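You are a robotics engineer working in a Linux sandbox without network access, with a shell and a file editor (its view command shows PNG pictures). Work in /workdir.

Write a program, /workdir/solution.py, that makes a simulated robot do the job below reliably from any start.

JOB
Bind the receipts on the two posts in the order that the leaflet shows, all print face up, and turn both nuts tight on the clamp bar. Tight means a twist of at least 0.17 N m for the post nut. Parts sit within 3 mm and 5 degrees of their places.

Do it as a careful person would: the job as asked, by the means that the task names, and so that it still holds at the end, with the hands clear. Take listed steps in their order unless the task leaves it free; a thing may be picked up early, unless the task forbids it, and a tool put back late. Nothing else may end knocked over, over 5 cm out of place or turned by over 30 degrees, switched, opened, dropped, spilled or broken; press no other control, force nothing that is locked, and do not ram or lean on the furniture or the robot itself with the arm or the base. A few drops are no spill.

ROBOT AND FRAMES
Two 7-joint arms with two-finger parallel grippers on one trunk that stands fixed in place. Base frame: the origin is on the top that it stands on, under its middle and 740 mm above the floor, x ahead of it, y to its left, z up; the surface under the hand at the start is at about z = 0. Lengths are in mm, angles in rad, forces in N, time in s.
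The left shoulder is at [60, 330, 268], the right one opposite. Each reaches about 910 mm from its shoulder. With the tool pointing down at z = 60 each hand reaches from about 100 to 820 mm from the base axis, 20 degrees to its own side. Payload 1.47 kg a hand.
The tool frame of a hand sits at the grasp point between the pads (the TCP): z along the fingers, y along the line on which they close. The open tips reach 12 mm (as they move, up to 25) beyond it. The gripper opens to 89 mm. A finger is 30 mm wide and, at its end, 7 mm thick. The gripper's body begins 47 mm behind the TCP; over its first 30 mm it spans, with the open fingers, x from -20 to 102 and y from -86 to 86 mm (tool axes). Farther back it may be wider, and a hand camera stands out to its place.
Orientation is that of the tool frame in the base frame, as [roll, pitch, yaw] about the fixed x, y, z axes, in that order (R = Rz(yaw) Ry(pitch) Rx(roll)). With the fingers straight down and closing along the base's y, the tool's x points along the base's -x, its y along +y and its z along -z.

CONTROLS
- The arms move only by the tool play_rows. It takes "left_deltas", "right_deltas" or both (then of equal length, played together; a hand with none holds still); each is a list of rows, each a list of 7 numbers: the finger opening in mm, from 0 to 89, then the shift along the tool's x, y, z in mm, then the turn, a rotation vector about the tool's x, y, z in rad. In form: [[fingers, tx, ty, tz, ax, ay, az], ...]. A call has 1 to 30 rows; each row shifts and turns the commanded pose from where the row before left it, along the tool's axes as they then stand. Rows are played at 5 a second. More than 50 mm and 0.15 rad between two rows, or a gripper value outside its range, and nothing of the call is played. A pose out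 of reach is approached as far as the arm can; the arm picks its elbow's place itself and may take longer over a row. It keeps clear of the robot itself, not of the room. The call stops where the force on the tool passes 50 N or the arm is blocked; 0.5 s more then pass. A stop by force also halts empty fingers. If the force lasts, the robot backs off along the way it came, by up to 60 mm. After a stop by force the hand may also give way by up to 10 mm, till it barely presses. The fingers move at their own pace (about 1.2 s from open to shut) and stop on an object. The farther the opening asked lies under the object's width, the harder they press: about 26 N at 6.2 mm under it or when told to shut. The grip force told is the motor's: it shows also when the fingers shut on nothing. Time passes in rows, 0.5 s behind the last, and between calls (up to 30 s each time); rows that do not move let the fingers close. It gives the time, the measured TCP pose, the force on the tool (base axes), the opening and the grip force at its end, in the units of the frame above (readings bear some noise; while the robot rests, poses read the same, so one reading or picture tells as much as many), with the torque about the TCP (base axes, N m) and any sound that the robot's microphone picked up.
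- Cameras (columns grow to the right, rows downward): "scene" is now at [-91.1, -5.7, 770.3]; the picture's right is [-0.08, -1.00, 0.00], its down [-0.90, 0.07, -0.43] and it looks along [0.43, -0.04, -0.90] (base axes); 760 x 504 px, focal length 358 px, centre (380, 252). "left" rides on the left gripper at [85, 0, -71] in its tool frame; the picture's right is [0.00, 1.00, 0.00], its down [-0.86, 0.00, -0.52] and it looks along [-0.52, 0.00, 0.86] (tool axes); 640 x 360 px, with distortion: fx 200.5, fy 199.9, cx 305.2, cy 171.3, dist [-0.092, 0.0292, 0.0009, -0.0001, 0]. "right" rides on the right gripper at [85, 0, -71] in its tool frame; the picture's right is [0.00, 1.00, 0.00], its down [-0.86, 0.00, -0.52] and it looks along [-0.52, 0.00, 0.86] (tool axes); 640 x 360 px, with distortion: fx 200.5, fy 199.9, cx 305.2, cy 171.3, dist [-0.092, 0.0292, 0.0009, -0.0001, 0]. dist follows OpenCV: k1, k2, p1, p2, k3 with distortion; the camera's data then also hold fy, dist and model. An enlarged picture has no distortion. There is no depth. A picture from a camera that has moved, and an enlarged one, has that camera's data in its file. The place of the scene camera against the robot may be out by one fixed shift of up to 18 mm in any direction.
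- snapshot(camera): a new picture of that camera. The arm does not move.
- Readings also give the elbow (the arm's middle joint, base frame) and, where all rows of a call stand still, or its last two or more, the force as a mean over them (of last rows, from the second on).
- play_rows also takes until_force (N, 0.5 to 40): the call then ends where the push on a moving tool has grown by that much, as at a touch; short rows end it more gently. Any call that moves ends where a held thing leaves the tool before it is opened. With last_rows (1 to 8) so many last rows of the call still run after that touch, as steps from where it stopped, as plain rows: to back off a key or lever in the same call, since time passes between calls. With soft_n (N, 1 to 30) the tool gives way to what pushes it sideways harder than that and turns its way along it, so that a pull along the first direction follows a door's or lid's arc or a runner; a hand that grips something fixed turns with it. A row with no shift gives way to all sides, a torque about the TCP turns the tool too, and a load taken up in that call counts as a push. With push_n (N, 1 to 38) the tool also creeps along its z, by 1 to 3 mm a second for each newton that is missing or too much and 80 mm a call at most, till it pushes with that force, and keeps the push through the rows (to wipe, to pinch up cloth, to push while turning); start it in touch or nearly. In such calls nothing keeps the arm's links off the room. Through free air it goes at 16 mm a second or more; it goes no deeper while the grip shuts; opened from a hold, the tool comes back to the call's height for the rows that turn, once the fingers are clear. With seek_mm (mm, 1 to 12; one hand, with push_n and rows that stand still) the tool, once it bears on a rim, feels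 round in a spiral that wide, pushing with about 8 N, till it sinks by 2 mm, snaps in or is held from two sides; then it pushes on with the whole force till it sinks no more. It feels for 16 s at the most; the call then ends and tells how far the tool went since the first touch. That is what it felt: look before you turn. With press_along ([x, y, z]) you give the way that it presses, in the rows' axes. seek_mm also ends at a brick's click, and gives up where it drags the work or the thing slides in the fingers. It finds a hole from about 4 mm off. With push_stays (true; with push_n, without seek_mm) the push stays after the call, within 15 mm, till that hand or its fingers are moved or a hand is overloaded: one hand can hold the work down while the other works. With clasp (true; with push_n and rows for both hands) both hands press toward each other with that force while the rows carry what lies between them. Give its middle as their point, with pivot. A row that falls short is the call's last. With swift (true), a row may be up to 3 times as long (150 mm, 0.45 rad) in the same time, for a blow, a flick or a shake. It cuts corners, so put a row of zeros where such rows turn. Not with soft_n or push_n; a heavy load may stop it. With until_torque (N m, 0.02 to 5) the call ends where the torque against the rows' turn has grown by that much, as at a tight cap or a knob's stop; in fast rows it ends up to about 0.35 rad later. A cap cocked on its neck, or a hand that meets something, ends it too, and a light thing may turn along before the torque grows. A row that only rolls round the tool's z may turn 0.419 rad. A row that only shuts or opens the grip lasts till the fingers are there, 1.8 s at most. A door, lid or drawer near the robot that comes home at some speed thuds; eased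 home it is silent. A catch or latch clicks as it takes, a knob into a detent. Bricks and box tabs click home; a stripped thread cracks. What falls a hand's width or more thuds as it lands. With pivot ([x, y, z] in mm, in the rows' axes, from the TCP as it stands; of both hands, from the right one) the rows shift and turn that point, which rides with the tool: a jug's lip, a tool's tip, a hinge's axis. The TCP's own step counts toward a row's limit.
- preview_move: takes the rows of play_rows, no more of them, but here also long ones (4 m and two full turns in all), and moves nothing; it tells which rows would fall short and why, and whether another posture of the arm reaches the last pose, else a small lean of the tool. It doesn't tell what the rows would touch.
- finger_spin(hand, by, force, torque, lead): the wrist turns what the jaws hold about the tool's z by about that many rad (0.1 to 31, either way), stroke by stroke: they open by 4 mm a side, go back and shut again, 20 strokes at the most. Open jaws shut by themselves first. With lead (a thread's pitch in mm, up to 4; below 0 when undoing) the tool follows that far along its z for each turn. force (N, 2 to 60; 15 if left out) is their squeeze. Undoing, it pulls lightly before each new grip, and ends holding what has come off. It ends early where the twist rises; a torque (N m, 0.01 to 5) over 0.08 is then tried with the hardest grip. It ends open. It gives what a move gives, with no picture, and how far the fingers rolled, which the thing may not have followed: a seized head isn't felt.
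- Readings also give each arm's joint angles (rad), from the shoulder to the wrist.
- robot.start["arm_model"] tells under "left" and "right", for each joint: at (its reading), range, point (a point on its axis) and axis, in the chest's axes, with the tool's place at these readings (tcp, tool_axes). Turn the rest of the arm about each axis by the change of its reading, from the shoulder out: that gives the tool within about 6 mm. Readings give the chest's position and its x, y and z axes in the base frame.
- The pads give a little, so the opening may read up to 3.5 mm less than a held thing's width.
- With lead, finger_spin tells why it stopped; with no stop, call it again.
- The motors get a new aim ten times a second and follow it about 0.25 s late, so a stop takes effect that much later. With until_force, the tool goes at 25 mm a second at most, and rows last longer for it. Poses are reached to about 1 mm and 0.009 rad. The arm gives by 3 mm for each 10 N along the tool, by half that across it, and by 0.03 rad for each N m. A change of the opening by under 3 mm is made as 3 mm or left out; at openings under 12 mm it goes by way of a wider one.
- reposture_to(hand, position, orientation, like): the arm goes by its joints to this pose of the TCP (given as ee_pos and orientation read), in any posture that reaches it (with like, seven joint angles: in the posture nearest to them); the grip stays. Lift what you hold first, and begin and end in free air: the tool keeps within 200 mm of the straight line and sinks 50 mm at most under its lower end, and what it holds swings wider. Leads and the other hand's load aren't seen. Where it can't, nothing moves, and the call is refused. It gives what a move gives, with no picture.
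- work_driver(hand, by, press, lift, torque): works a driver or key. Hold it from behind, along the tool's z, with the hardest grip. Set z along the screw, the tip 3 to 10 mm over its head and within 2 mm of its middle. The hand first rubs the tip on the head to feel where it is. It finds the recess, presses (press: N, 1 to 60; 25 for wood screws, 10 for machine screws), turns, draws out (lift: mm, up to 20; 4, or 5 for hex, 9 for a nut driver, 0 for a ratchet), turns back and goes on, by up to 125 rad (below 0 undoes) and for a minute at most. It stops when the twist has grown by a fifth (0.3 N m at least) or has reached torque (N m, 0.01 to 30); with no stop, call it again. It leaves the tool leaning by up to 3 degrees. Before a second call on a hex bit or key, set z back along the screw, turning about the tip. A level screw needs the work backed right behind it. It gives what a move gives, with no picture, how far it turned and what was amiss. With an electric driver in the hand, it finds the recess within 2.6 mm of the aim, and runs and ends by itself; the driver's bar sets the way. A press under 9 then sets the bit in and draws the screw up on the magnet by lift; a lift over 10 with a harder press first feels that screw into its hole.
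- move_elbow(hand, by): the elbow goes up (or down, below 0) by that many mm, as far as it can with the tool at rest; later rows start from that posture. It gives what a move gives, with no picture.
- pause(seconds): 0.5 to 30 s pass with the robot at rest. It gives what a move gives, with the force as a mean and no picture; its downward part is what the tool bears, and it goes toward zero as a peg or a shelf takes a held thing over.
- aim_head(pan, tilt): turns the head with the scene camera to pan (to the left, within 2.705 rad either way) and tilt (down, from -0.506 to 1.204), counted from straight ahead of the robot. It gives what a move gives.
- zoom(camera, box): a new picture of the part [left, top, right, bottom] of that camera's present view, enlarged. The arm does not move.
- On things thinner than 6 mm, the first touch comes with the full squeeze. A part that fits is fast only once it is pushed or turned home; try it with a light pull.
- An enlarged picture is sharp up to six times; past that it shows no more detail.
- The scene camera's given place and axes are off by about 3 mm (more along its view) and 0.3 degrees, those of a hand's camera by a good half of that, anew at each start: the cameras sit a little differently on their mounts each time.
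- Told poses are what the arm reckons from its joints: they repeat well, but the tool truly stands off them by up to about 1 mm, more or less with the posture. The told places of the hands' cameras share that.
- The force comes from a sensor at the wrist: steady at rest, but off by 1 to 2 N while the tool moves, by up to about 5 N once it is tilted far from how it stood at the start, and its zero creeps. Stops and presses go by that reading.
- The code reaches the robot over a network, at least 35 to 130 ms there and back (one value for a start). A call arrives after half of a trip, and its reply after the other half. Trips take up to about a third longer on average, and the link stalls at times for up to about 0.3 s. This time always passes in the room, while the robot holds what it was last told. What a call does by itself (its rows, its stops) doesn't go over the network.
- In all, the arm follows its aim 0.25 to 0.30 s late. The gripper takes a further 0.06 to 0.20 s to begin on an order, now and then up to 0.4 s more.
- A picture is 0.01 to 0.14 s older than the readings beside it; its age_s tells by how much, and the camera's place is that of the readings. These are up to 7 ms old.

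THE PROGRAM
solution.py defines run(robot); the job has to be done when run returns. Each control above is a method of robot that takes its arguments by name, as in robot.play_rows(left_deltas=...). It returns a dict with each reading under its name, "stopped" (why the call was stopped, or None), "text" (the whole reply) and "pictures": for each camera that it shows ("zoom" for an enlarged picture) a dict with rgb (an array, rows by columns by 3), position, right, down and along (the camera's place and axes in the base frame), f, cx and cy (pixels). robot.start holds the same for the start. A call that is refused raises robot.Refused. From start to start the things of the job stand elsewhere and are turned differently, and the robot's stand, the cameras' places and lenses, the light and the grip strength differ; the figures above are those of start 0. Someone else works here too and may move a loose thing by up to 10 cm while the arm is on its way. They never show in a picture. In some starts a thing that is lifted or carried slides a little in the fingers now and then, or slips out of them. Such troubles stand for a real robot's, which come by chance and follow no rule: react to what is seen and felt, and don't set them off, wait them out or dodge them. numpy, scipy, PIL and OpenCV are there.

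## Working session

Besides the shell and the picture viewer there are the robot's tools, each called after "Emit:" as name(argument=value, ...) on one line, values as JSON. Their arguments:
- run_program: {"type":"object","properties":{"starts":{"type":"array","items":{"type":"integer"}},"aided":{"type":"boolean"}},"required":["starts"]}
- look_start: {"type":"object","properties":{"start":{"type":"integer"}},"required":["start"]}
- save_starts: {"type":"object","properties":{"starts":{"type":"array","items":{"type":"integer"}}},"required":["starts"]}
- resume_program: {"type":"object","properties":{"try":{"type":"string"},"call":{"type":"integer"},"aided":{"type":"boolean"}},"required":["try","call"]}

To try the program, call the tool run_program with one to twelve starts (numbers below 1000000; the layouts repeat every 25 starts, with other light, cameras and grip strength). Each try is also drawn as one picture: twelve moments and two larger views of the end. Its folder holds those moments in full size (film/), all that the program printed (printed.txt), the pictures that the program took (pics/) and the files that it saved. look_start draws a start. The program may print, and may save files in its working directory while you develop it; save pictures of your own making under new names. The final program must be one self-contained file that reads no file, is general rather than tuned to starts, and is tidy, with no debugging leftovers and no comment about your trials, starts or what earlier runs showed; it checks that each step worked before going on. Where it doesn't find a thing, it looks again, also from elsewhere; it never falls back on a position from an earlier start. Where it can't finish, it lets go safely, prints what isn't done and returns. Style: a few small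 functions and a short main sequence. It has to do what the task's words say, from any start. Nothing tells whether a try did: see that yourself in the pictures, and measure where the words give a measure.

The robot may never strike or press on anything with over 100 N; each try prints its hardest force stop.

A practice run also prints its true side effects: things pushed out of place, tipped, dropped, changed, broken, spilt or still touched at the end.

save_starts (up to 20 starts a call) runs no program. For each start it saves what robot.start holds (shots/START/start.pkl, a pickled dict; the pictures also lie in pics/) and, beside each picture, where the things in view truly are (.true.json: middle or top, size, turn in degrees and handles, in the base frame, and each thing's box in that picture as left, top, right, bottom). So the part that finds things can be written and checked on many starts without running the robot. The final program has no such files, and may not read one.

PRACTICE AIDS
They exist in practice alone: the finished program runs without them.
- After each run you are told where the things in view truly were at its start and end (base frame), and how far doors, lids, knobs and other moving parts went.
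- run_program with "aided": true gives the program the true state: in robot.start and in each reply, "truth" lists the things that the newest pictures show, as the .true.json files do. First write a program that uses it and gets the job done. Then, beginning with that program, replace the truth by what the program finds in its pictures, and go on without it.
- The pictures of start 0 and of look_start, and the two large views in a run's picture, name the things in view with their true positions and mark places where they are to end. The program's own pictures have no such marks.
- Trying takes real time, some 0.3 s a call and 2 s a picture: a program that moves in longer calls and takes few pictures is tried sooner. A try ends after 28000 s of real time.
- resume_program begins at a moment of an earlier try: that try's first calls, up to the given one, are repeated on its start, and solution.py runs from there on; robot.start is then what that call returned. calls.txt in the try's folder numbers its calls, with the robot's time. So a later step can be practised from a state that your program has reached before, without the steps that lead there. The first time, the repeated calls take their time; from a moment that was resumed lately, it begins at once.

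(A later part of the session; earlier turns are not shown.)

```bash
cd /workdir; sed -n 1,430p src/d_job.py
```

```text
# ---------------------------------------------------------------- finding

ELBOW_ROOM = 270    # nearer than this to an arm's base, the binder is hard to work at
CELL = 3            # of the map of the top
GRID = np.stack(np.meshgrid(np.arange(0, 540, CELL), np.arange(-560, 420, CELL), 0), -1)[:, :, 0]
POST_BLOCKS = tuple((np.eye(4), (x - 4, y - 4, 0), (x + 4, y + 4, z)) for x, y, z in POSTS)


class Job:
    """The robot, and what is known of the binder: the pose of its back and the parts on its posts."""

    def __init__(self, robot):
        self.arms, self.head = [Arm(robot, "right"), Arm(robot, "left")], Head(robot)
        self.troubles = Setback, robot.Refused
        self.binder, self.stack = None, []
        self.held = None        # hand, part and the tool pose at which it was taken
        self.tried = []         # holds or stances that were tried in the present step
        self.setbacks = 0       # how many that step has had
        self.room = None        # how far the bare wood reaches round each cell of the top
        self.chance = np.random.default_rng(0)

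    def park(self, but=None):
        for arm in self.arms:
            if arm is not but:
                arm.park()

    def seat(self, part, post=0):
        """The place of the next part, in the frame of the back."""
        top = sum(below.size[2] for below, _ in self.stack if below != NUT) + part.size[2]
        return level(*POSTS[post, :2], top) if part == NUT else level(-6, 15.5 * (part == BAR), top)

    def blocks(self):
        """The stack, in the frame of the back."""
        return tuple(as_block(part, seat) for part, seat in self.stack)

    def is_bound(self, part, place):
        """Whether this is a nut on a post, or another part in its seat."""
        seats = [seat for bound, seat in self.stack if bound == part]
        if part.nut:
            seats = [self.seat(NUT, post) for post in range(2)]
        return any(np.linalg.norm((self.binder @ seat - place)[:3, 3]) < 15 for seat in seats)

    def room_at(self, points):
        return np.nan_to_num(sample(self.room, (points - GRID[0, 0, :2]) / CELL))

    def at_binder(self, place):
        return (np.abs(apply(inv(self.binder), place[:3, 3])[:2]) < (150, 75)).all()


def top_sheet(stack):
    """The uppermost sheet of the binder, with what stands on it, and its seat."""
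    part, seat = ([(BACK, np.eye(4))] + [item for item in stack if item[0] not in (BAR, NUT)])[-1]
    above = tuple(as_block(*item) for item in stack if item[0] in (BAR, NUT))
    return part if part == BACK else replace(part, label=(), load=moved(inv(seat), POST_BLOCKS + above)), seat


def calibrate(arm):
    """Finds where the camera sits on the hand by where it sees the fingers, if need be against another background."""
    for _ in range(2):
        picture = arm.look(space_round(FINGERS, arm.tool, 12))
        place, quality = best_fit(picture, FINGERS, arm.tool, (10, 0.002))
        note("calibrate", arm.name, quality, apply(inv(place), picture["position"]), keep("fingers", picture, part=FINGERS, place=place))  #D
        if quality > 0.85:
            arm.eye = apply(inv(place), picture["position"])
            return
        arm.park()


def overview(camera, middle, extent):
    return camera.look(apply(middle, np.c_[box_corners(-1, -1, 1, 1) * extent, np.zeros(4)]))


def survey(job):
    """Cameras that overlook the top, each with the middle and the extent of its share: the head, then the hands."""
    for _ in range(2):
        job.park()
        yield job.head, level(240, -80, 0), (290, 560)
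    for arm, y in zip(np.repeat(job.arms, 2), (-450, -130, 130, 400)):
        job.park(but=arm)
        arm.opening = 89
        arm.travel(level(job.chance.uniform(340, 400), y + job.chance.uniform(-40, 40), 300) @ DOWN)
        yield arm, level(240, y, 0), (290, 340)


def identify(camera, options, place, blocks=(), extent=35, fallen=False):
    """In which of these ways an enlarged picture shows the part to lie near this place, and its pose or None."""
    heights = (0, 45) if fallen and not options[0].nut else (0,)
    picture = camera.look(np.vstack([space_round(options[0], raised(place, by), extent - 5) for by in heights]))
    blocks = [*blocks, *camera.blocks()]
    best = GOOD, None, options[0]
    for anyhow in range(1 + fallen):
        for part in options if best[0] < 0.75 else ():
            plane = along_ray(picture["position"], place, place[2, 3] + part.size[2] - options[0].size[2])
            quality, found = detect(picture, part, plane, (extent, extent), blocks, anyhow)
            if quality > best[0]:
                best = quality, found, part
    note("examine", best[2].name, best[2].lie, best[0], best[1], tried()[:best[1] is None], keep("examine", picture, part=best[2], place=place, blocks=blocks, extent=extent, fallen=fallen, found=best[1]))  #D
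    return best[2], best[1]


def examine(camera, part, place, blocks=(), extent=35, fallen=False):
    """The part's pose, or None if it does not lie so near this place."""
    return identify(camera, [part], place, blocks, extent, fallen)[1]


def sightings(job, options, height, fallen=False, looks=6):
    """In which way and at which level pose a part is seen to lie. The survey goes on only while more are asked for."""
    part = options[0]
    for look, (camera, middle, extent) in enumerate(itertools.islice(survey(job), looks)):
        picture, seen = overview(camera, middle, extent), []
        note("survey", part.name, keep("survey", picture, part=part, place=raised(middle, height), extent=extent, blocks=camera.blocks()))  #D
        shapes = options if part == BAR else [part]
        spots = [patches(picture, shape, raised(middle, height), extent, 7 if part.nut else 4) for shape in shapes]
        for patch in itertools.chain(*itertools.zip_longest(*spots)):
            if patch is not None and patch[0, 3] < 525:
                seen += [found for found in [identify(camera, options, patch, fallen=fallen)] if found[1] is not None]
            if seen and not (part.nut or look):
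                break
        for lie, place in seen:
            top = height + lie.size[2] - part.size[2]
            yield lie, levelled(place, place[2, 3] if fallen and place[2, 3] > top + 25 else top)


def visit(job, place):
    """Brings an empty hand to where it sees this place from the side, if need be past the binder, and returns it."""
    def effort(arm, view, turn):
        behind = (view - place)[:2, 3] @ (job.binder - place)[:2, 3] > 0 and job.at_binder(place)
        turning = 2 if arm.parked else abs(arm.twist(view) - arm.twist(arm.aim)) / 3
        return awkwardness(job, arm, BAR, view) + turning + 3 * behind + 4 * (turn % 2)

    options = [(arm, viewpoint(level(*place[:3, 3], yaw_of(place) + turn * np.pi / 2) @ DOWN, side), turn)
               for arm in job.arms for turn in range(4) for side in (1, -1)]
    for arm, view, _ in sorted(options, key=lambda option: effort(*option)):
        job.park(but=arm)
        if abs(arm.twist(view)) < 2.95 and arm.reaches([view]):
            arm.opening = 89
            arm.travel(view)
            return arm
    raise NotFound("no hand gets a view")


def viewpoint(tool, side):
    """From where the hand sees what lies under this pose, beside what it holds."""
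    ahead = levelled(tool, TRAVEL)
    return ahead @ level(-30, 105 * side, 0) @ inv(ahead) @ at_height(tool, TRAVEL)


def facing(place, like):
    """The pose of a part on the posts, which hide which way round it lies, turned to face as this one does."""
    return place @ level(0, 0, 0, np.pi * (place[:3, 0] @ like[:3, 0] < 0))


def binder_under(job, sheet, seat):
    """The binder's pose that follows from that of its uppermost sheet."""
    return levelled(facing(sheet, job.binder), BACK.size[2]) @ level(-seat[0, 3], 0, 0)


def sight_binder(job, arm, guess, stack, blocks=(), extent=35):
    """Brings the binder's pose up to date, if it is seen near this guess with this stack, and tells whether it is.

    The uppermost sheet leads to it; the back and the posts are the proof.
    """
    top, seat = top_sheet(stack)
    sheet = examine(arm, top, guess @ seat, blocks, extent)
    guesses = [guess] + ([] if sheet is None else [binder_under(job, sheet, seat)])
    picture = arm.look(np.vstack([space_round(BACK, guesses[-1], 15), apply(guesses[-1], POSTS + (0, 0, 8))]))
    back, best = replace(BACK, load=tuple(as_block(*item) for item in stack)), GOOD
    blocks = [*blocks, *arm.blocks()]
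    for place in guesses:
        for _ in range(2):
            place, shares = fit(picture, back, levelled(place, BACK.size[2]), (1.5, 0.002), blocks)
        if min(shares) > best:
            job.binder, best = place, min(shares)
    note("posts", np.array(shares), best, job.binder, keep("binder", picture, part=back, place=place, guess=guesses[-1], blocks=blocks, tool=arm.tool))  #D
    return best > GOOD


def pinpoint(arm, part, place, blocks):
    """Corrects a pose by enlarged pictures of the two holes or post tips. Their spacing tells how far away they are."""
    marks, seen = POSTS if part == BACK else np.array(part.holes) * (1, 1, 0), []
    eye = apply(arm.tool, arm.eye)
    if part.nut or hidden(apply(place, marks), eye, [*blocks, *moved(place, part.load), *arm.blocks()]).any():
        note("pinpoint hidden")  #D
        return place
    for mark in marks:
        picture = arm.look(space_round(FINGERTIP, place @ level(*mark), 12))
        point, clarity = find_mark(picture, part, place, mark)
        note("pinpoint", part.name, point - mark, clarity, keep("mark", picture, part=part, place=place, mark=mark, shift=point - mark))  #D
        if clarity < 0.4:
            return place
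        seen.append(apply(place, point) - eye)
    scale = np.linalg.norm(marks[1] - marks[0]) / np.linalg.norm(seen[1] - seen[0])
    left, right = apply(inv(place), eye + scale * np.array(seen))
    yaw = np.arctan2(right[1] - left[1], right[0] - left[0])
    better = place @ level(*(left + right) / 2, yaw) @ level(*-marks.mean(0))
    note("pinpointed", part.name, "%.4f" % scale, inv(place) @ better)  #D
    return better if abs(scale - 1) < 0.03 else place


def find_binder(job):
    """Finds the binder by its uppermost sheet. If that is covered, the last pose seen stands."""
    top, seat = top_sheet(job.stack)
    for _, place in sightings(job, [top], BACK.size[2] + seat[2, 3], looks=6 if job.binder is None else 2):
        if top == BACK:
            job.binder = place
            return
        guess = binder_under(job, place, seat)
        with contextlib.suppress(NotFound):
            if sight_binder(job, visit(job, guess), guess, job.stack):
                return
    if job.binder is None:
        raise NotFound("the binder is not to be seen")


def map_top(job):
    """Notes how far the bare wood reaches round each point of the top."""
    camera, middle, extent = next(survey(job))
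    picture = overview(camera, middle, extent)
    tints = np.nan_to_num(tint(colours_at(picture, GRID)) - picture["wood"], nan=9)
    rough = cv2.morphologyEx(tints[..., 2], cv2.MORPH_GRADIENT, np.ones((3, 3))) > 0.22
    bare = (np.abs(cv2.blur(tints, (3, 3))) < (0.1, 0.14, 0.6)).all(-1) & ~rough
    job.room = CELL * cv2.distanceTransform(np.pad(bare, 1).astype(np.uint8), cv2.DIST_L2, 5)[1:-1, 1:-1]
    keep("spots", picture, part=BACK, spots=[], bare=bare)  #D


def free_spots(job, part):
    """Level poses for the part on bare wood where the hands work at ease, the roomiest first."""
    map_top(job)
    nearest, elbow_room = (190, ELBOW_ROOM + 20) if part == BACK else (130, 230)
    easy = (GRID[..., 0] > nearest) & (GRID[..., 0] < 420)
    for arm in job.arms:
        easy &= np.linalg.norm(GRID[..., :2] - arm.base, axis=2) > elbow_room
    angles = np.arange(8) * np.pi / 8
    ends = (part.size[0] - part.size[1]) / 2 * np.c_[np.cos(angles), np.sin(angles)]
    rooms = [np.min([job.room_at(GRID[..., :2] + way * end) for way in (-1, 0, 1)], 0) for end in ends]
    score = np.minimum(np.max(rooms, 0), 80) - np.linalg.norm(GRID - (280, 0, 0), axis=2) / 40
    score, spots = score * easy, []
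    while len(spots) < 5 and score.max() > part.size[1] / 2 + 5:
        at = np.unravel_index(score.argmax(), score.shape)
        spots.append(level(*GRID[at][:2], part.size[2], angles[np.argmax([each[at] for each in rooms])]))
        score[np.linalg.norm(GRID - GRID[at], axis=2) < 70] = 0
    note("spots", *spots)  #D
    return spots


# ---------------------------------------------------------------- picking up and putting down

def holding(part, place, turn, offset, lean):
    """A tool pose in the frame of the part, with the fingers along its long sides and clear of what lies under it."""
    depths = {BACK: 7, BAR: 7, BAR_ON_EDGE: 7, NUT: 11, NUT_ON_EDGE: 20, NUT_FACE_DOWN: 16}
    depth = depths.get(part, min(10, part.size[2]))
    if part.tab and 8 < place[2, 3] < 19:       # on the rails of its rest
        depth = 6
    tips = level(0, 0, 15 * abs(np.sin(lean)) - depth, turn) @ level(offset, 0, 0) @ DOWN @ pose(turn=(0, lean, 0))
    return drawn_back(tips, fingertip(part.size[1]))


def symmetric(part, place):
    """The poses in which the part looks as it does at this one."""
    count = {NUT: 8, NUT_FACE_DOWN: 8, BAR: 2, BAR_ON_EDGE: 2}.get(part, 1)
    return [place @ level(0, 0, 0, 2 * np.pi * i / count) for i in range(count)]


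def bumps(job, part, tool):
    """Whether the gripper, open round this part, would touch the posts or the stack."""
    top = job.seat(COVER)[2, 3] - COVER.size[2]
    points = [contour(outline(BACK), np.zeros(3))[:, :3],
              contour(outline(COVER, -2), np.zeros(3), top, top)[:, :3] - (6, 0, 0),
              *(POSTS - (0, 0, below) for below in range(0, 70, 10))]
    x, y, z = apply(inv(tool) @ job.binder, np.vstack(points)).T
    aside = abs(y) - part.size[1] / 2
    fingers = (abs(x) < 20) & (aside > 4) & (aside < np.where(z < -8, 48, 18)) & (z < 15)
    body = (abs(x) < 24 - z / 7) & (abs(y) < 65) & (z < -44)
    camera = (x > 55) & (x < 107) & (abs(y) < 22) & (z < -44)
    return (fingers | body | camera).any()


def wrist_reach(arm, tool):
    return np.linalg.norm(drawn_back(tool, 270)[:2, 3] - arm.base)


def awkwardness(job, arm, part, tool):
    """Grows with the reach, the wrist's winding, and the hand's nearness to its base, the binder and other things."""
    wide = part.size[1] / 2 + 47
    foremost = apply(tool, [(0, wide, -12), (0, -wide, -12), (102, 0, -50), (-40, 0, -150), (-50, 0, -270)])[:, 0].max()
    clutter = 0
    if tilt_of(tool) > 0.9:
        clutter = (job.room_at(apply(tool, [[(0, 0, -back) for back in range(60, 300, 40)]])[..., :2]) < 15).mean()
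    return (np.linalg.norm(tool[:2, 3] - arm.base) / 400 + abs(arm.twist(tool)) / 8 + max(0, foremost - 490) / 30
            + max(0, 215 - wrist_reach(arm, tool)) / 8 + 20 * bumps(job, part, tool) + 2 * clutter)


def grasps(part):
    """Turn, offset along the part and lean of each possible hold. What has fallen over is held to be swung back."""
    all_round = np.arange(24) * np.pi / 12
    if part == NUT:
        return [(turn, 3 * (lean > 0), lean) for turn in all_round for lean in (0, 0.25, 0.5, 0.7, 0.85)]
    if part == FINGERTIP:
        return itertools.product(all_round[::2], [14], (0.25, 0.5, 0.75))
    if part.nut:
        return [(0, 5, -0.2), (0, 5, 0)] if part == NUT_ON_EDGE else [(turn, 10, 1.15) for turn in all_round]
    if part.lie == "face down":
        return [*itertools.product((0, np.pi), (-45, -30), (1.0, 0.85)),
                *itertools.product((0, np.pi), (0, -25), [0.25])]
    offsets = (-6, 6, -25, -35, -50) if part == BACK else (0, -25, 25) if part.tab else (0, -20, 20, -45)
    return itertools.product((0, np.pi), offsets, (0, 0.25, 0.45, 0.65))


def tipped(part, hold):
    """The tool's pose over a spot from which the part, once let go, falls one step nearer to lying as it should."""
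    if part.sheet and tilt_of(hold) > 0.8:
        return level(-hold[0, 3], 0, 0) @ hold @ pose(turn=(0, -2, 0))
    swings = {BAR_ON_EDGE: (0.65, 0, 0), NUT_ON_EDGE: (0, 1.2, 0), NUT_FACE_DOWN: (0, -1.4, 0)}
    return hold @ pose(turn=swings.get(part, (0, 0, 0)))


def same_footing(part, tool, other):
    """Whether the fingers come down in the same places at these two poses."""
    tips = [apply(each, (0, 0, fingertip(part.size[1]))) for each in (tool, other)]
    return np.linalg.norm(tips[0] - tips[1]) < 12 and abs(tool[:3, 1] @ other[:3, 1]) > 0.98


def choose(job, part, place, onward=None):
    """The plainest hand and hold that reach the part and, if there are any, one of the paths onward."""
    def cost(option):
        arm, (_, offset, lean), hold = option
        flush = part.thin and (part == COVER or job.setbacks or job.tried)     # only a fingertip's corner gets at it
        worn = sum(1.5 for earlier in job.tried if same_footing(part, place @ hold, earlier))
        best = {"flat": (0, 0.25 * bool(flush)), "on edge": (0, -0.2), "face down": (-45, 1.0)}[part.lie]
        return awkwardness(job, arm, part, place @ hold) + abs(offset - best[0]) / 25 + 8 * abs(lean - best[1]) + worn

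    options = [(arm, grasp, holding(part, place, *grasp)) for arm in job.arms for grasp in grasps(part)]
    for arm, grasp, hold in sorted(options, key=cost):
        tool, above = place @ hold, hover(place @ hold)
        if abs(arm.twist(above)) < 3.05 and 185 < wrist_reach(arm, above) < 760 and not bumps(job, part, tool):
            paths = onward(arm, hold) if onward else [[above]]
            if paths:
                job.park(but=arm)
                there = [above, tool, above]
                if arm.reaches(there) and any(arm.reaches(there + arm.route(above, p[0]) + p[1:]) for p in paths):
                    note("choose", arm.name, np.array(grasp), cost((arm, grasp, hold)))  #D
                    return arm, grasp
    raise OutOfReach("no hand reaches the " + part.name)


def take(arm, part, tool, tries=0):
    """Goes down round the part and grips it. Tells whether it is between the fingers.

    The fingers reach farther as they shut, so the hand feels for what lies under the part and leaves room for that.
    They would jar on the top itself and keep clear of it, by less with each try.
    """
    width = part.size[1]
    arm.opening = width + 10
    growth = fingertip(width) - fingertip(arm.opening)
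    spare = min(1.2, part.size[2] - 1.3) - 0.2 * min(tries, 4)
    deepest = off_the_top(drawn_back(tool, -growth - (3 / -tool[2, 2] if part.thin else 1)), width, spare)
    if arm.move(hover(tool), drawn_back(tool, min(85, TRAVEL - tool[2, 3]))):
        touched = arm.touches(deepest)
        short = growth - (inv(tool) @ arm.tool)[2, 3] if touched else 0
        if short < 7:
            arm.settle(off_the_top(drawn_back(tool, short), width, spare))
            arm.grip(width - 7)
        note("take", part.name, tool, "short", short, (inv(tool) @ arm.tool)[:3, 3], "tips", tip_height(arm.tool, width), "width", arm.width)  #D
    if not arm.holds(part):
        release(arm, part)
    return arm.holds(part)


def release(arm, part):
    arm.grip(part.size[1] + 9)
    arm.move(hover(arm.aim), step=25)


def grasp_at(job, part, place, onward=None):
    """Looks at the part from close by and grips it. Returns the hand."""
    for _ in range(4):
        arm, grasp = choose(job, part, place, onward)
        arm.opening = 89
        arm.travel(hover(place @ holding(part, place, *grasp)))
        expected, place = place, examine(arm, part, place, fallen=job.setbacks > 0)
        if place is None or job.is_bound(part, place) and not job.is_bound(part, expected):
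            raise NotFound("the %s is no longer where it was seen" % part.name)
        if place[2, 3] < part.size[2] - 2.5:    # it cannot lie sunk in the top
            place = along_ray(apply(arm.tool, arm.eye), place, part.size[2])
        place = min(symmetric(part, place), key=lambda same: np.linalg.norm(turn_of(inv(expected) @ same)))
        if np.linalg.norm(turn_of(inv(expected) @ place)) < 0.2 and abs(place[2, 3] - expected[2, 3]) < 15:
            job.tried.append(place @ holding(part, place, *grasp))
            if take(arm, part, job.tried[-1], len(job.tried) - 1):
                arm.hold = inv(place) @ arm.tool
                return arm
    raise NoGrip("the %s could not be gripped" % part.name)


def lowest(part, place):
    rim = outline(part)
    return min(apply(place, np.c_[rim, np.full(len(rim), z)])[:, 2].min() for z in (0, -part.size[2]))


def pick(job, part, place, onward):
    """Grips the part and lifts it. At the binder it may be jammed on a post, and is levelled and drawn straight up."""
    if tilt_of(place) > 0.3 and lowest(part, place) < 12 and job.setbacks % 3:
        raise NoGrip("the %s leans on something" % part.name)
    arm = grasp_at(job, part, place, onward)
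    job.held, place = (arm, part, arm.aim), arm.carried()
    if job.at_binder(place):
        free = levelled(place, place[2, 3] + 65 * np.sin(tilt_of(place)) + 2) @ arm.hold
        arm.move(free, at_height(free, TRAVEL), step=8, until_force=15)
    else:
        arm.move(drawn_back(arm.aim, 25), step=12)
    arm.move(hover(arm.aim), step=30)
    if not arm.holds(part):
        raise Setback("the %s slipped out" % part.name)
    return arm


def fetch(job, part, onward):
    """Finds the part and lifts it. If it lies badly for that, it is put right instead, which counts as a setback."""
    fallen = job.setbacks > 0
    for lie, place in sightings(job, lies(part), part.size[2] + 12 * part.thin, fallen):
        try:
            if (fallen or lie != part) and not job.is_bound(part, place):
                flat = raised(place, part.size[2] - lie.size[2])
                lie, place = identify(visit(job, place), lies(part), flat, fallen=fallen)
            if place is None or job.is_bound(part, place):
                continue
            if lie == part:
                with contextlib.suppress(OutOfReach):
                    return pick(job, part, place, onward)
```

```bash
cd /workdir; sed -n 430,830p src/d_job.py
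```

```text
                    return pick(job, part, place, onward)
            set_aside(job, lie, place)
        except NotFound:
            continue
        except (OutOfReach, NoGrip):
            if not fallen:
                raise
            drag(job, lie, place)
        raise Setback("the %s had to be put right first" % part.name)
    raise NotFound("the %s is not to be seen" % part.name)


def put_down(job, tool):
    """Lowers what is held until it is just short of resting, as it would at this tool pose, and lets go."""
    arm, part, _ = job.held
    tool = off_the_top(raised(tool, 2), arm.width, 2)
    arm.move(raised(drawn_back(tool, 20), 20))
    if not arm.move(raised(tool, 10), until_force=4) or arm.touches(tool):
        arm.move(raised(arm.tool, 1.5))
    release(arm, part)
    job.held = None


def set_aside(job, part, place=None):
    """Lays the part on a free spot and returns that. One that has fallen over is set down slanted, to fall back."""
    turns = (0, 4) if part.lie == "flat" and not part.nut else (0, 4, 2, 6, 1, 3, 5, 7)
    spots = [spot @ level(0, 0, 0, turn * np.pi / 4) for spot in free_spots(job, part) for turn in turns]

    def paths(arm, hold):
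        tool = tipped(part, hold)
        tools = [at_height(spot, -lowest(part, tool @ inv(hold))) @ tool for spot in spots]
        easy = [tool for tool in tools if abs(arm.twist(tool)) < 2.8 and 215 < wrist_reach(arm, tool) < 700
                and awkwardness(job, arm, part, tool) < 3 and not near_wall(hover(tool))]
        return [[raised(hover(tool), max(0, tool[2, 3] - 35)), tool] for tool in easy[:6]]

    arm = fetch(job, part, paths) if place is None else pick(job, part, place, paths)
    above, tool = reachable(arm, paths(arm, arm.hold))[0]
    arm.move(at_height(arm.aim, above[2, 3]))
    arm.travel(above)
    put_down(job, tool)
    return tool @ inv(arm.hold)


def drag(job, part, place):
    """Presses a fingertip on the part and slides it away from the binder and toward bare wood, to lie flat and clear.

    Where it lies on another thing, that may come along, and the way is kept short.
    """
    def merit(way):
        length, distance = np.linalg.norm(way), np.linalg.norm(away)
        return (distance < 115) * way @ away / length / distance - length / 300

    beside = apply(inv(job.binder), place[:3, 3])
    away = (place[:3, 3] - apply(job.binder, (np.clip(beside[0], -45, 45), 0, 0)))[:2]
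    ways = [spot[:2, 3] - place[:2, 3] + 1e-3 for spot in free_spots(job, part)]
    way = max([*ways, 400 * away / np.linalg.norm(away)], key=merit)
    propped = place[2, 3] > part.size[2] + 3 and not job.at_binder(place)
    way *= (35 if propped else np.clip(np.linalg.norm(way), 50, 100)) / np.linalg.norm(way)
    inner = np.maximum(0, np.array(part.size[:2]) / 2 - 14) * job.chance.choice((0.3, 1, 1))
    point = level(*apply(place, (*np.clip(200 * (way @ place[:2, :2]) / np.linalg.norm(way), -inner, inner), 0)))
    arm, grasp = choose(job, FINGERTIP, point, lambda _, hold: [[level(*way, 0) @ point @ hold]])
    tool = point @ holding(FINGERTIP, point, *grasp)
    arm.opening = 0
    arm.travel(hover(tool))
    arm.move(drawn_back(tool, 40))
    arm.move(drawn_back(tool, -15), step=2.5, until_force=3)
    note("drag", part.name, place, way, "short", -(inv(tool) @ arm.tool)[2, 3])  #D
    arm.play(arm.rest(4), **arm.pressing(4))
    arm.move(level(*way, 0) @ arm.aim, step=6, **arm.pressing(4))
    note("dragged", arm.tool)  #D
    arm.lift()


def make_room(job):
    """Moves the empty binder to where both hands get at it."""
    if min(np.linalg.norm(job.binder[:2, 3] - arm.base) for arm in job.arms) < ELBOW_ROOM:
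        job.binder = set_aside(job, BACK)


def reachable(arm, paths):
    paths = [path for path in paths if arm.reaches(path)]
    if not paths:
        raise Setback("the %s hand cannot get there with what it holds" % arm.name)
    return paths


def recover(job):
    """Puts back what is held and clears the hands away."""
    if job.held and job.held[0].holds(job.held[1]):
        arm, _, tool = job.held
        arm.lift()
        arm.move(*arm.route(arm.aim, hover(tool)))
        put_down(job, tool)
    job.held = None
    for arm in job.arms:
        if not arm.parked:
            arm.grip(arm.width + 10)
            arm.park()


# ---------------------------------------------------------------- binding

def ways_to(job, part, seat):
    """Gives, for a hand and a hold, the paths from a viewpoint to the seat."""
    def views(arm, goal):
        both = [view for view in (viewpoint(goal, 1), viewpoint(goal, -1)) if view[0, 3] < 480]
        return sorted(both, key=lambda view: np.linalg.norm((view - arm.aim)[:2, 3]))

    def paths(arm, hold):
        goals = [job.binder @ same @ hold for same in symmetric(part, seat)]
        goals = [goal for goal in goals if abs(arm.twist(goal)) < 2.95 and (part != NUT or tilt_of(goal) < 0.2)
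                 and wrist_reach(arm, goal) > 200 and not bumps(job, part, goal)]
        goals = sorted(goals, key=lambda goal: abs(arm.twist(goal)))[:3]
        return [[view, at_height(goal, TRAVEL), goal] for goal in goals for view in views(arm, goal)]

    return paths


def check_hold(arm, part):
    """Measures how the part sits in the hand. Returns how far it has swung there."""
    guess = arm.carried()
    picture = arm.look(space_round(part, guess, 12))
    place, shares = fit(picture, part, guess, (3, 0.03) if part == NUT else (6, 0.15), arm.blocks())
    note("in hand", np.array(shares), inv(guess) @ place, keep("held", picture, part=part, place=place, guess=guess, blocks=arm.blocks(), tool=arm.tool))  #D
    if shares[0] < GOOD or not arm.holds(part):
        raise Setback("the %s is not in the hand as it should be" % part.name)
    arm.hold = inv(place) @ arm.tool
    return np.linalg.norm(turn_of(inv(guess) @ place))


def line_up(job, arm, part, seat, attempt):
    """Measures the posts and the held part, and brings its holes just over them. Returns the tool's goal, or None."""
    paths = reachable(arm, ways_to(job, part, seat)(arm, arm.hold))
    view, _, goal = paths[attempt % len(paths)]
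    seat, expected = inv(job.binder) @ goal @ inv(arm.hold), job.binder
    arm.travel(view)
    check_hold(arm, part)
    if not sight_binder(job, arm, expected, job.stack, [as_block(part, arm.carried())]):
        arm.travel(raised(view, 110) @ pose((60, 0, 0)))
        sight_binder(job, arm, expected, job.stack, [as_block(part, arm.carried())], 130)
        return None
    if np.linalg.norm(apply(job.binder, POSTS) - apply(expected, POSTS), axis=1).max() > 45:
        return None
    job.binder = pinpoint(arm, replace(BACK, load=job.blocks()), job.binder, [as_block(part, arm.carried())])
    above = raised(job.binder @ seat @ arm.hold, POSTS[0, 2] + 14 + part.size[2] - seat[2, 3])
    arm.move(at_height(above, max(TRAVEL, above[2, 3])), above)
    check_hold(arm, part)
    arm.hold = inv(pinpoint(arm, part, arm.carried(), ())) @ arm.tool
    return job.binder @ seat @ arm.hold


def engage(job, arm, part, goal):
    """Eases a thin sheet just onto the posts. Tells whether both went through: one that does not swings the sheet."""
    depth = job.binder[2, 3] + POSTS[0, 2] - 6 + part.size[2] + (goal - goal @ inv(arm.hold))[2, 3]
    arm.sink(at_height(goal, depth))
    note("engage: left", arm.tool[2, 3] - depth)  #D
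    if arm.tool[2, 3] > depth + 2:
        arm.move(at_height(arm.aim, depth), step=2, until_force=6)
        note("eased: left", arm.tool[2, 3] - depth)  #D
    return check_hold(arm, part) < 0.07 and arm.tool[2, 3] < depth + 3


def lower(arm, part, goal):
    """Slides the part down the posts, feeling for the way where it catches. Tells whether it may be let go."""
    goal = raised(goal, {BAR: -0.7, COVER: 1.5, NUT: 6}.get(part, 4 if part.thin else 0))

    def caught():
        return arm.tool[2, 3] > goal[2, 3] + 1.9 and arm.holds(part)

    arm.sink(goal)
    note("lower: left", arm.tool[2, 3] - goal[2, 3])  #D
    for _ in range(0 if arm.stretched else 2):
        if caught():
            arm.move(at_height(arm.aim, goal[2, 3]), step=4, until_force=7)
            note("pushed: left", arm.tool[2, 3] - goal[2, 3])  #D
        if caught():
            arm.play(arm.rest(3), seek_mm=2, **arm.pressing(6))
            note("sought: left", arm.tool[2, 3] - goal[2, 3])  #D
    return not caught()


def thread(job, part, seat):
    """Fetches the part and puts it on the posts. Returns the hand, which still holds it."""
    arm = fetch(job, part, ways_to(job, part, seat))
    for attempt in range(7):
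        goal = line_up(job, arm, part, seat, attempt)
        if goal is not None and (not part.thin or attempt > 3 or engage(job, arm, part, goal)):
            if lower(arm, part, goal) or arm.carried()[2, 3] < 60:
                return arm
        arm.lift()
    raise Setback("the %s does not go onto the posts" % part.name)


def threaded(part, seat):
    """The part as it looks with the posts through its holes."""
    return replace(part, label=(), load=() if part == NUT else moved(inv(seat), POST_BLOCKS))


def on_posts(job, part, seat):
    """The part's pose if it is on the posts, at whatever height."""
    arm = visit(job, job.binder)
    sight_binder(job, arm, job.binder, job.stack + [(part, seat)])
    home = job.binder @ seat
    if lies_at(arm.look(space_round(part, home, 20)), threaded(part, seat), home, arm.blocks()):
        return home
    place = examine(arm, threaded(part, seat), home)
    if place is None:
        return None
    off = inv(home) @ facing(place, home)
    note("on posts", part.name, off)  #D
    square = part == NUT or abs(yaw_of(off)) < 0.08
    return home @ off if square and np.abs(off[:2, 3]).max() < 6 and off[2, 3] > -4 else None


def regrip(job, part, place):
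    """Takes hold of a part that is on the posts, a nut with the fingers straight down. Returns the hand."""
    def onward(_, hold):
        return [] if part == NUT and tilt_of(hold) > 0.1 else [[hover(place @ hold)]]

    return grasp_at(job, part, place, onward)


def bind(job, part, seat):
    """Puts the part on the posts and checks that it lies in its seat."""
    def seated():
        return place is not None and place[2, 3] < (job.binder @ seat)[2, 3] + 3.3

    place = on_posts(job, part, seat) if job.setbacks else None
    if part == NUT or not seated():
        if place is None:
            arm = thread(job, part, seat)
        else:
            arm = regrip(job, threaded(part, seat), place)
            lower(arm, part, at_height(place, (job.binder @ seat)[2, 3]) @ arm.hold)
        job.held = None
        if part == NUT:
            run_down(arm, (job.binder @ seat)[2, 3])
        release(arm, part)
        place = on_posts(job, part, seat)
        if not seated():
            raise Setback("the %s does not lie in its seat" % part.name)
    job.stack.append((part, seat))


# ---------------------------------------------------------------- tightening

TIGHT = 0.17        # N m
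FACET = np.pi / 4   # the fingers grip a nut best on its flats, which lie this far apart
WRIST = 2.7         # how far the last joint is turned either way


def wind_back(arm, centre, facets):
    """Opens, goes back to the centre, winds the wrist back and grips the nut again. Returns the torque's zero."""
    arm.grip(37)
    arm.aim = arm.tool
    arm.move(level(*centre, yaw_of(arm.tool)) @ DOWN)
    arm.roll(-FACET * facets)
    zero = arm.torque
    arm.grip(15)
    if not arm.holds(NUT):
        raise Setback("the nut is not between the fingers")
    return zero


def run_down(arm, top):
    """Spins the gripped nut, whose top is to end at this height, in long strokes until it is snug."""
    for stroke in range(16):
        if stroke or arm.wrist > 1:
            wind_back(arm, (*arm.tool[:2, 3], top - 9.5 + fingertip(NUT.size[1])), int((WRIST + arm.wrist) / FACET))
        free = arm.roll(WRIST - arm.wrist, push_n=5, until_torque=0.1)
        note("  run", arm.tool, "w", arm.width, "wrist", arm.wrist)  #D
        if not free:
            return
    raise Setback("the nut does not get snug")


def stances(job, seat):
    """Ways for one hand to turn this nut while the other blocks the far end of the stack, the plainest first.

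    Each gives the blocking hand with its path, and the turning hand with its pose in the middle of a stroke.
    """
    nut, found = job.binder @ seat, []
    far_end = job.binder @ level(-6, 0, 38, np.pi * (seat[0, 3] > 0)) @ level(48, -WAD_SIZE[1] / 2, 0)
    for (blocker, turner), swing, lean, roll in itertools.product(
            itertools.permutations(job.arms), (0, 0.5, 1, 1.5), (0.4, 0.7), (-np.pi / 2, np.pi / 2)):
        stand_off = 15 * np.cos(swing) + 6 * np.sin(swing)
        slant = level(0, -stand_off, 0, -swing) @ pose(turn=(0, lean, 0)) @ level(0, 0, 0, roll)
        beside, against = (drawn_back(far_end @ level(0, -gap, 0) @ slant @ DOWN, fingertip(0)) for gap in (12, 0))
        wrist = drawn_back(against, 270)
        grips = [level(*nut[:3, 3], turner.bearing(nut) + twist) @ holding(NUT, nut, 0, 0, 0)
                 for twist in (-1.4, 0, 1.4)]
        grip = min(grips, key=lambda tool: tool[:2, 0] @ (wrist - nut)[:2, 3])
        reaches = np.array([np.linalg.norm(at[:2, 3] - arm.base) for arm, at in ((blocker, wrist), (turner, nut))])
        crowding = max(0, against[:2, 0] @ (nut - against)[:2, 3])
        if abs(blocker.twist(against)) < 2.7 and reaches.min() > 190 and wrist[0, 3] < 540:
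            cost = np.maximum(reaches, 330).sum() + 2 * crowding + 20 * abs(blocker.twist(against)) - 150 * lean
            found.append((cost, blocker, [at_height(beside, TRAVEL), beside, against], turner, grip))
    return [stance[1:] for stance in sorted(found, key=lambda stance: stance[0])]


def block(job, seat):
    """Sets one hand against the stack, so that it cannot turn along with this nut. Returns the stance."""
    job.park()
    for blocker, path, turner, grip in stances(job, seat)[len(job.tried):]:
        strokes = [grip @ pose(turn=(0, 0, way * FACET)) for way in (-1, 1)]
        job.tried.append(path)
        if reach_together({blocker: path, turner: [hover(grip), *strokes]}):
            note("stance", blocker.name, path[2], grip)  #D
            blocker.opening = 0
            blocker.travel(path[0])
            if not blocker.move(path[1], until_force=5):
                raise Setback("something is in the way beside the binder")
            blocker.move(path[2], step=5, until_force=3)
            return blocker, path, turner, grip
    job.tried = []
    raise Setback("the hands cannot both get at the binder")


def turn_tight(arm):
    """Turns the gripped nut in short steps until its twist, read at rest, has twice been tight.

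    The margin is halved after many turns, as the fingers may slide on a tight nut before it is reached.
    Returns how far it turned before the first of these readings.
    """
    centre, tight = arm.tool[:3, 3], []
    for step in range(104):
        if step % 8 == 0:
            zero = wind_back(arm, centre, 2 if step else 1)
        arm.roll(FACET / 4)
        note("  turn", arm.tool, "w", arm.width, "twist", arm.torque - zero, "wrist", arm.wrist, "turned", (step + 1) * FACET / 4)  #D
        if arm.torque - zero > TIGHT + (0.04 if step < 64 else 0.02) and arm.holds(NUT):
            tight.append(step * FACET / 4)
        if len(tight) == 2:
            return tight[0]
    raise Setback("the nut does not get tight")


def tighten(job, seat):
    """Tightens a nut that is down. Returns how far it turned."""
    if not sight_binder(job, visit(job, job.binder), job.binder, job.stack):
        raise Setback("the binder has moved")
    nut = job.binder @ seat
    blocker, path, arm, grip = block(job, seat)
    arm.opening = 89
    arm.travel(hover(grip))
    place, quality = best_fit(arm.look(space_round(NUT, nut, 30)), NUT, nut, (1, 0.003), arm.blocks())
    note("nut at", quality, inv(nut) @ place)  #D
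    if quality < 0.6 or not take(arm, NUT, level(*place[:2, 3], grip[2, 3], yaw_of(grip)) @ DOWN):
        raise Setback("the nut could not be gripped")
    turned = turn_tight(arm)
    release(arm, NUT)
    blocker.move(path[1])
    arm.park()
    return turned


def tighten_both(job):
    """Each nut eases the other as it squeezes the stack, so they are tightened in turn until one stays put."""
    for count, (_, seat) in enumerate(job.stack[-2:] * 4):
        if insist(job, tighten, seat) < 1.2 and count > 0:
            return
    raise Setback("the nuts keep turning")


# ---------------------------------------------------------------- the job

def insist(job, step, *arguments):
    """Does a step, and after a setback clears up, looks for the binder and begins it anew."""
    job.tried = []
    for job.setbacks in range(12):
        try:
            if job.setbacks and step is not find_binder:
                find_binder(job)
            return step(job, *arguments)
        except job.troubles as setback:
            print("Setback:", setback)
            trouble = setback
            recover(job)
    raise trouble


def run(robot):
    job = Job(robot)
    try:
        for arm in job.arms:
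            calibrate(arm)
        insist(job, find_binder)
        insist(job, make_room)
        insist(job, set_aside, COVER)       # it may lie on parts that go on before it
        for part in LEAFLET_ORDER:
            insist(job, bind, part, job.seat(part))
        for post in range(2):
            insist(job, bind, NUT, job.seat(NUT, post))
        tighten_both(job)
        print("Done: the receipts are bound and both nuts are tight.")
    except job.troubles as trouble:
        missing = [part.name for part in (*LEAFLET_ORDER, NUT, NUT)[len(job.stack):]]
        print("Not done: %s. Still to do: %s." % (trouble, ", ".join(missing + ["the last tightening"])))
    recover(job)
```

```bash
cd /workdir; sed -n 420,500p runs/063_start360/notes.txt | cut -c1-220; cat dev/v.py; cat dev/P.py; cat src/z_debug.py
```

```text
1337 #921 drag nut [292.1 111.7 25.0 y-113.0 t0.0] [ 97.19 -23.52] short -2.34
1343 #923 dragged [397.7 83.8 36.2 y-30.2 t14.3]
Setback: the nut had to be put right first
1351 #928 survey cover 288
1351 #929 examine cover flat 0.93 [254.1 -49.1 59.1 y-114.1 t0.0] [] 289
1357 #932 examine cover flat 0.95 [252.6 -60.7 66.2 y-114.0 t0.0] [] 290
1357 #933 posts [0.84 0.75] 0.75 [254.3 -57.0 9.0 y66.4 t0.0] 291
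1359 #936 examine cover flat 0.94 [252.7 -60.6 66.5 y-113.9 t0.0] [] 292
1359 #937 posts [1.] 1.00 [255.0 -55.8 9.5 y66.4 t0.0] 293
1359 #938 lies at nut [0.15 0.31] [0.8 -0.1 0.1 y-0.0 t0.0] 294
1359 #939 examine nut flat 0.50 None ['0.25 [249.2 -15.9 85.4 y66.4 t0.0]'] 295
1366 #942 survey nut 296
1366 #943 examine nut flat 0.50 None ['0.42 [408.2 454.0 61.6 y-47.6 t0.0]'] 297
1366 #944 examine nut flat 0.71 [223.8 -80.0 82.3 y-0.1 t0.0] [] 298
1366 #945 examine nut on edge 0.91 [298.6 120.8 25.0 y-112.0 t0.0] [] 299
1366 #946 examine nut flat 0.50 None ['0.58 [70.7 29.6 81.1 y-91.9 t0.0]'] 300
1366 #947 examine nut flat 0.50 None ['0.24 [314.7 -571.2 58.1 y-163.5 t0.0]'] 301
1366 #948 examine nut flat 0.50 None ['0.60 [-91.9 78.1 24.9 y69.6 t0.0]'] 302
1366 #949 examine nut flat 0.50 None ['0.54 [75.6 30.9 61.8 y-93.3 t0.0]'] 303
1410 #952 examine nut on edge 0.91 [300.1 110.6 25.0 y-111.9 t0.0] [] 304
1416 #955 spots [189.0 94.0 25.0 y0.0 t0.0] [399.0 94.0 25.0 y0.0 t0.0] [396.0 166.0 25.0 y0.0 t0.0] [264.0 211.0 25.0 y0.0 t0.0] [339.0 214.0 25.0 y0.0 t0.0]
1416 #956 spots [189.0 94.0 25.0 y0.0 t0.0] [399.0 94.0 25.0 y0.0 t0.0] [396.0 166.0 25.0 y0.0 t0.0] [261.0 211.0 25.0 y0.0 t0.0] [339.0 214.0 25.0 y0.0 t0.0]
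1416 #958 choose left [ 5.76 14.    0.25] 1.42
1426 #961   ! left [308.1 106.1 50.6 y-30.0 t14.3] w 0.00 F [0.7, -1.2, 0.9] stopped in row 20 (left hand): the force on the tool changed by as much as was asked; the  []
1426 #961 drag nut [300.1 110.6 25.0 y-111.9 t0.0] [ 98.62 -16.58] short -2.37
1431 #963 dragged [406.3 90.9 36.2 y-30.0 t14.3]
Setback: the nut had to be put right first
1439 #968 survey cover 307
1439 #969 examine cover flat 0.93 [254.2 -49.1 59.0 y-114.1 t0.0] [] 308
1445 #971 resync [0.9 -1.0 -1.1 y-0.0 t0.2]
1445 #972 examine cover flat 0.96 [250.3 -59.1 70.3 y-113.9 t0.0] [] 309
1445 #973 posts [1.   0.44] 0.55 [254.5 -54.6 8.9 y66.3 t0.0] 310
1447 #976 examine cover flat 0.95 [250.8 -60.0 69.8 y66.1 t0.1] [] 311
1447 #977 posts [1.] 1.00 [254.9 -55.7 9.1 y66.3 t0.0] 312
1447 #978 lies at nut [0.12 0.26] [0.7 -0.3 -0.1 y0.1 t0.0] 313
1447 #979 examine nut flat 0.50 None ['0.31 [233.5 -47.4 98.4 y66.3 t0.0]'] 314
1454 #982 survey nut 315
1454 #983 examine nut flat 0.50 None ['0.40 [408.4 454.1 61.4 y-48.0 t0.0]'] 316
1454 #984 examine nut flat 0.73 [223.9 -80.1 82.0 y-0.1 t0.0] [] 317
1454 #985 examine nut on edge 0.98 [306.4 120.5 25.0 y-112.1 t0.0] [] 318
1454 #986 examine nut flat 0.50 None ['0.55 [90.4 35.0 4.1 y-94.0 t0.0]'] 319
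1454 #987 examine nut flat 0.50 None ['0.56 [75.9 -4.9 60.8 y92.1 t0.0]'] 320
1454 #988 examine nut flat 0.50 None ['0.60 [-91.9 78.0 25.0 y69.3 t0.0]'] 321
1454 #989 examine nut flat 0.50 None ['0.25 [315.5 -571.2 58.5 y16.2 t0.0]'] 322
1498 #992 examine nut on edge 0.97 [307.7 110.5 25.0 y-112.4 t0.0] [] 323
1504 #995 spots [180.0 82.0 25.0 y0.0 t0.0] [216.0 145.0 25.0 y0.0 t0.0] [408.0 97.0 25.0 y0.0 t0.0] [258.0 205.0 25.0 y0.0 t0.0] [402.0 169.0 25.0 y0.0 t0.0]
1504 #998 choose left [0 5 0] 2.78
1509 #999 resync [0.3 -0.9 1.3 y0.2 t0.4]
1509 #1000 examine nut on edge 0.78 [308.0 110.2 25.0 y-112.1 t0.0] [] 325
1521 #1006 take nut [306.1 105.5 30.2 y-112.1 t0.0] short 0 [ 0.01 -0.36  0.02] tips 4.85 width 23.10
Setback: the nut had to be put right first
1548 #1026 survey cover 326
1548 #1027 examine cover flat 0.93 [254.1 -49.1 59.3 y-114.1 t0.0] [] 327
1553 #1030 examine cover flat 0.97 [250.2 -59.5 70.6 y-113.8 t0.0] [] 328
1553 #1031 posts [1.   0.55] 0.82 [255.3 -53.3 8.7 y66.3 t0.0] 329
1556 #1034 examine cover flat 0.93 [250.2 -59.9 70.5 y-113.9 t0.0] [] 330
1556 #1035 posts [1.] 1.00 [255.4 -55.8 9.2 y66.3 t0.0] 331
1556 #1036 lies at nut [0.16 0.12] [0.4 0.2 0.1 y-0.1 t0.0] 332
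1556 #1037 examine nut flat 0.50 None ['0.25 [233.9 -47.8 97.7 y66.3 t0.0]'] 333
1563 #1040 survey nut 334
1563 #1041 examine nut flat 0.94 [166.6 91.4 16.0 y0.6 t0.0] [] 335
1563 #1042 examine nut flat 0.50 None ['0.41 [408.2 454.0 61.5 y-47.7 t0.0]'] 336
1563 #1043 examine nut flat 0.74 [223.9 -80.0 82.1 y-0.1 t0.0] [] 337
1563 #1044 examine nut flat 0.50 None ['0.55 [70.9 29.6 80.5 y-93.3 t0.0]'] 338
1563 #1045 examine nut flat 0.50 None ['0.59 [-92.0 78.0 25.0 y69.3 t0.0]'] 339
1563 #1046 examine nut flat 0.50 None ['0.23 [313.7 -570.7 60.3 y-158.2 t0.0]'] 340
1563 #1047 examine nut flat 0.50 None ['0.55 [75.9 -5.0 60.6 y91.2 t0.0]'] 341
1610 #1050 examine nut flat 1.00 [166.6 80.0 16.0 y1.2 t0.0] [] 342
1616 #1054 choose left [4.97 0.   0.  ] 0.69
1620 #1056 examine nut flat 0.99 [166.4 80.6 15.9 y1.6 t0.0] [] 343
1631 #1061 take nut [166.4 80.6 30.1 y-73.4 t0.0] short 0 [ 0.34 -0.32 -0.16] tips 5.06 width 24.80
1636 #1071 in hand [0.93 1.  ] [0.7 -0.1 0.9 y0.0 t0.4] 344
1636 #1072 examine cover flat 0.82 [253.0 -60.9 66.8 y66.1 t0.0] [] 345
1636 #1073 posts [1.   0.84] 0.84 [254.7 -55.6 9.4 y66.3 t0.0] 346
1636 #1073 pinpoint hidden
1639 #1075 in hand [0.95 1.  ] [-0.2 -0.2 0.1 y0.1 t0.3] 347
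1639 #1075 pinpoint hidden
1645 #1080   ! left [254.0 -17.9 109.9 y-53.5 t0.7] w 24.80 F [-0.2, -0.4, 1.4] stopped in row 2 (left hand): the force on the tool changed by as much as was asked; the c []
1645 #1080 sink [0.48 0.77 0.94 0.34 0.43]
1645 #1080 lower: left -0.84
1648 #1081   run [253.6 -17.4 109.3 y146.2 t0.8] w 24.80 wrist 2.69
"""v.py cols scale RUN idx... [RUN idx...]: redo and draw logged fits"""
from P import *
def redo(e):
    part=e.get('part');pic=e['picture'];B=e.get('blocks',());del TRIED[:]
    if e['tag']=='examine':
        if e.get('found') is not None: return part,[(1,e['found'])]
        detect(pic,part,e['place'],(e['extent'],)*2,B,*([True] if e.get('fallen') else []));S=sorted(TRIED,key=lambda t:-t[0])[:1]
    elif e['tag']=='survey': S=[(1,p) for p in patches(pic,part,e['place'],e['extent'],4)]
    elif e['tag']=='spots': S=[(1,p) for p in e['spots']]
    elif e['tag']=='state': return BACK,[]
    else: S=[(1,e['place'])]
    return part,S
if __name__=='__main__':
    ims=[];s=float(sys.argv[2]);jobs=[]
    for a in sys.argv[3:]:
        if '_' in a: jobs.append((a,[]))
        else: jobs[-1][1].append(int(a))
    for r,I in jobs:
        L=log(r,I)
        for i in I:
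            e=L[i];part,S=redo(e);print(r,i,e['tag'],part.name,['%.2f %s'%(q,show(T)) for q,T in S],'f %.0f'%e['picture']['f'])
            ims.append(draw(e['picture'],[(part,T,q) for q,T in S],s,e.get('blocks',()),text='%s %d %s'%(r[-5:],i,e['tag'])))
    mont(ims,'view/a.png',int(sys.argv[1]))
import sys,pickle,json,time,glob,re
sys.path.insert(0,'/workdir');sys.path.insert(0,'/workdir/dev')
exec(''.join(open('/workdir/src/'+f).read() for f in('a_head.py','b_see.py','c_move.py','d_job.py')))
from mont import mont
np.set_printoptions(precision=2,suppress=True,linewidth=170)
ALL={p.name.split()[0]:p for p in LEAFLET_ORDER};ALL.update(back=BACK,bar=BAR,nut=NUT)
BY={p.name:p for p in(*LEAFLET_ORDER,BACK,NUT,FINGERS)}
def note(*a): pass
def keep(*a,**k): pass
def show(place): return "None" if place is None else "[%.1f %.1f %.1f y%.1f t%.1f]" % (*place[:3, 3], np.degrees(yaw_of(place)), np.degrees(tilt_of(place)))
def tried():
    best = sorted(TRIED, key=lambda t: -t[0])[:3]; del TRIED[:]
    return ["%.2f %s" % (q, show(p)) for q, p in best]
def topart(d):
    if isinstance(d,str): return BY[d]
    p=Part(**d)
    return p
def log(run,only=None):
    L=pickle.load(open(glob.glob('/workdir/runs/%s/log.pkl'%run)[0],'rb'))
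    for i,e in enumerate(L):
        if 'part' in e: e['part']=topart(e['part'])
        if only is None or i in only:
            p=e['picture'];e['picture']=develop(p,p['wood'] if 'wood' in p else wood_tint(p))
    return L
def bgr(pic,s=1,gain=1.3): return cv2.convertScaleAbs(cv2.resize(np.ascontiguousarray(pic['rgb'][:,:,::-1]),None,fx=s,fy=s,interpolation=cv2.INTER_CUBIC),alpha=gain)
def dots(im,px,col,s=1):
    for u in (px+.5)*s-.5:
        if np.all(np.abs(u)<5000): cv2.circle(im,tuple(int(v*16) for v in u),12,col,-1,cv2.LINE_AA,4)
def draw(pic,items,s=1,blocks=(),crop=False,text=''):
    im=bgr(pic,s);Q=[]
    for part,T,q in items:
        e=visible_edges(part,apply(inv(T),pic['position']));X=apply(T,e[:,:3]);X=X[~hidden(X,pic['position'],[*blocks,*moved(T,part.load)])]
        px=project(pic,X);Q.append(px*s);dots(im,px,(0,255,0) if q>.5 else (0,0,255),s)
    if crop and Q and len(np.vstack(Q)):
        Q=np.vstack(Q);a=np.maximum(Q.min(0)-15,0).astype(int);b=(Q.max(0)+15).astype(int);im=np.ascontiguousarray(im[a[1]:b[1],a[0]:b[0]])
    if text: cv2.putText(im,text,(4,16),0,.55,(0,255,255),2)
    return im


import pickle, time
np.set_printoptions(precision=2, suppress=True, linewidth=200)
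LOG, CALLS = [], [0, 0.0]


def show(place):
    return "[%.1f %.1f %.1f y%.1f t%.1f]" % (*place[:3, 3], np.degrees(yaw_of(place)), np.degrees(tilt_of(place)))


OUT = open("notes.txt", "w", buffering=1)
plain_print = print


def print(*items):
    plain_print(*items, file=OUT)
    if not str(items[0]).split()[0].isdigit() and items[0] != "bound":
        plain_print(*items)


def note(*items):
    print("%4.0f #%d" % (CALLS[1], CALLS[0]), *[show(i) if getattr(i, "shape", 0) == (4, 4) else "%.2f" % i if isinstance(i, (float, np.floating)) else i for i in items])


def keep(tag, picture, **more):
    if "part" in more:
        more["part"] = dict(more["part"].__dict__)
    LOG.append(dict(tag=tag, t=CALLS[1], picture={k: v for k, v in picture.items() if k != "smooth"}, **more))
    return len(LOG) - 1


def tell(arm, reply, done):
    lines = [l for l in reply["text"].splitlines() if not l.startswith(("left_", "right_", "time", "chest", "head", "left joints", "right joints", "stopped", "picture", "stops so far"))]
    if not done or lines:
        note("  !", arm.name, arm.tool, "w", arm.width, "F", reply[arm.name + "_ft_force"], (reply["stopped"] or "")[:90], str(lines)[:220])


def tried():
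    best = sorted(TRIED, key=lambda t: -t[0])[:2]
    del TRIED[:]
    return ["%.2f %s" % (q, show(p)) for q, p in best]


def peek(arm, part, goal):
    arm.sink(goal)
    place = arm.carried()
    mark = max(np.array(part.holes) * (1, 1, 0), key=lambda m: apply(inv(arm.hold), m)[0])
    keep("peek", arm.look(space_round(FINGERTIP, place @ level(*mark), 8)), part=part, place=place, mark=mark)


class Spy:
    def __init__(self, robot):
        self.robot = robot

    def __getattr__(self, name):
        thing = getattr(self.robot, name)
        if name in ("start", "Refused"):
            return thing

        def call(**arguments):
            reply = thing(**arguments)
            CALLS[0] += 1
            CALLS[1] = reply.get("time", CALLS[1])
            return reply
        return call


plain_run = run


def run(robot):
    began = time.process_time()
    try:
        plain_run(Spy(robot))
    finally:
        pickle.dump(LOG, open("log.pkl", "wb"))
        print("end: robot time %.0f, calls %d, cpu %.0f" % (CALLS[1], CALLS[0], time.process_time() - began))
```

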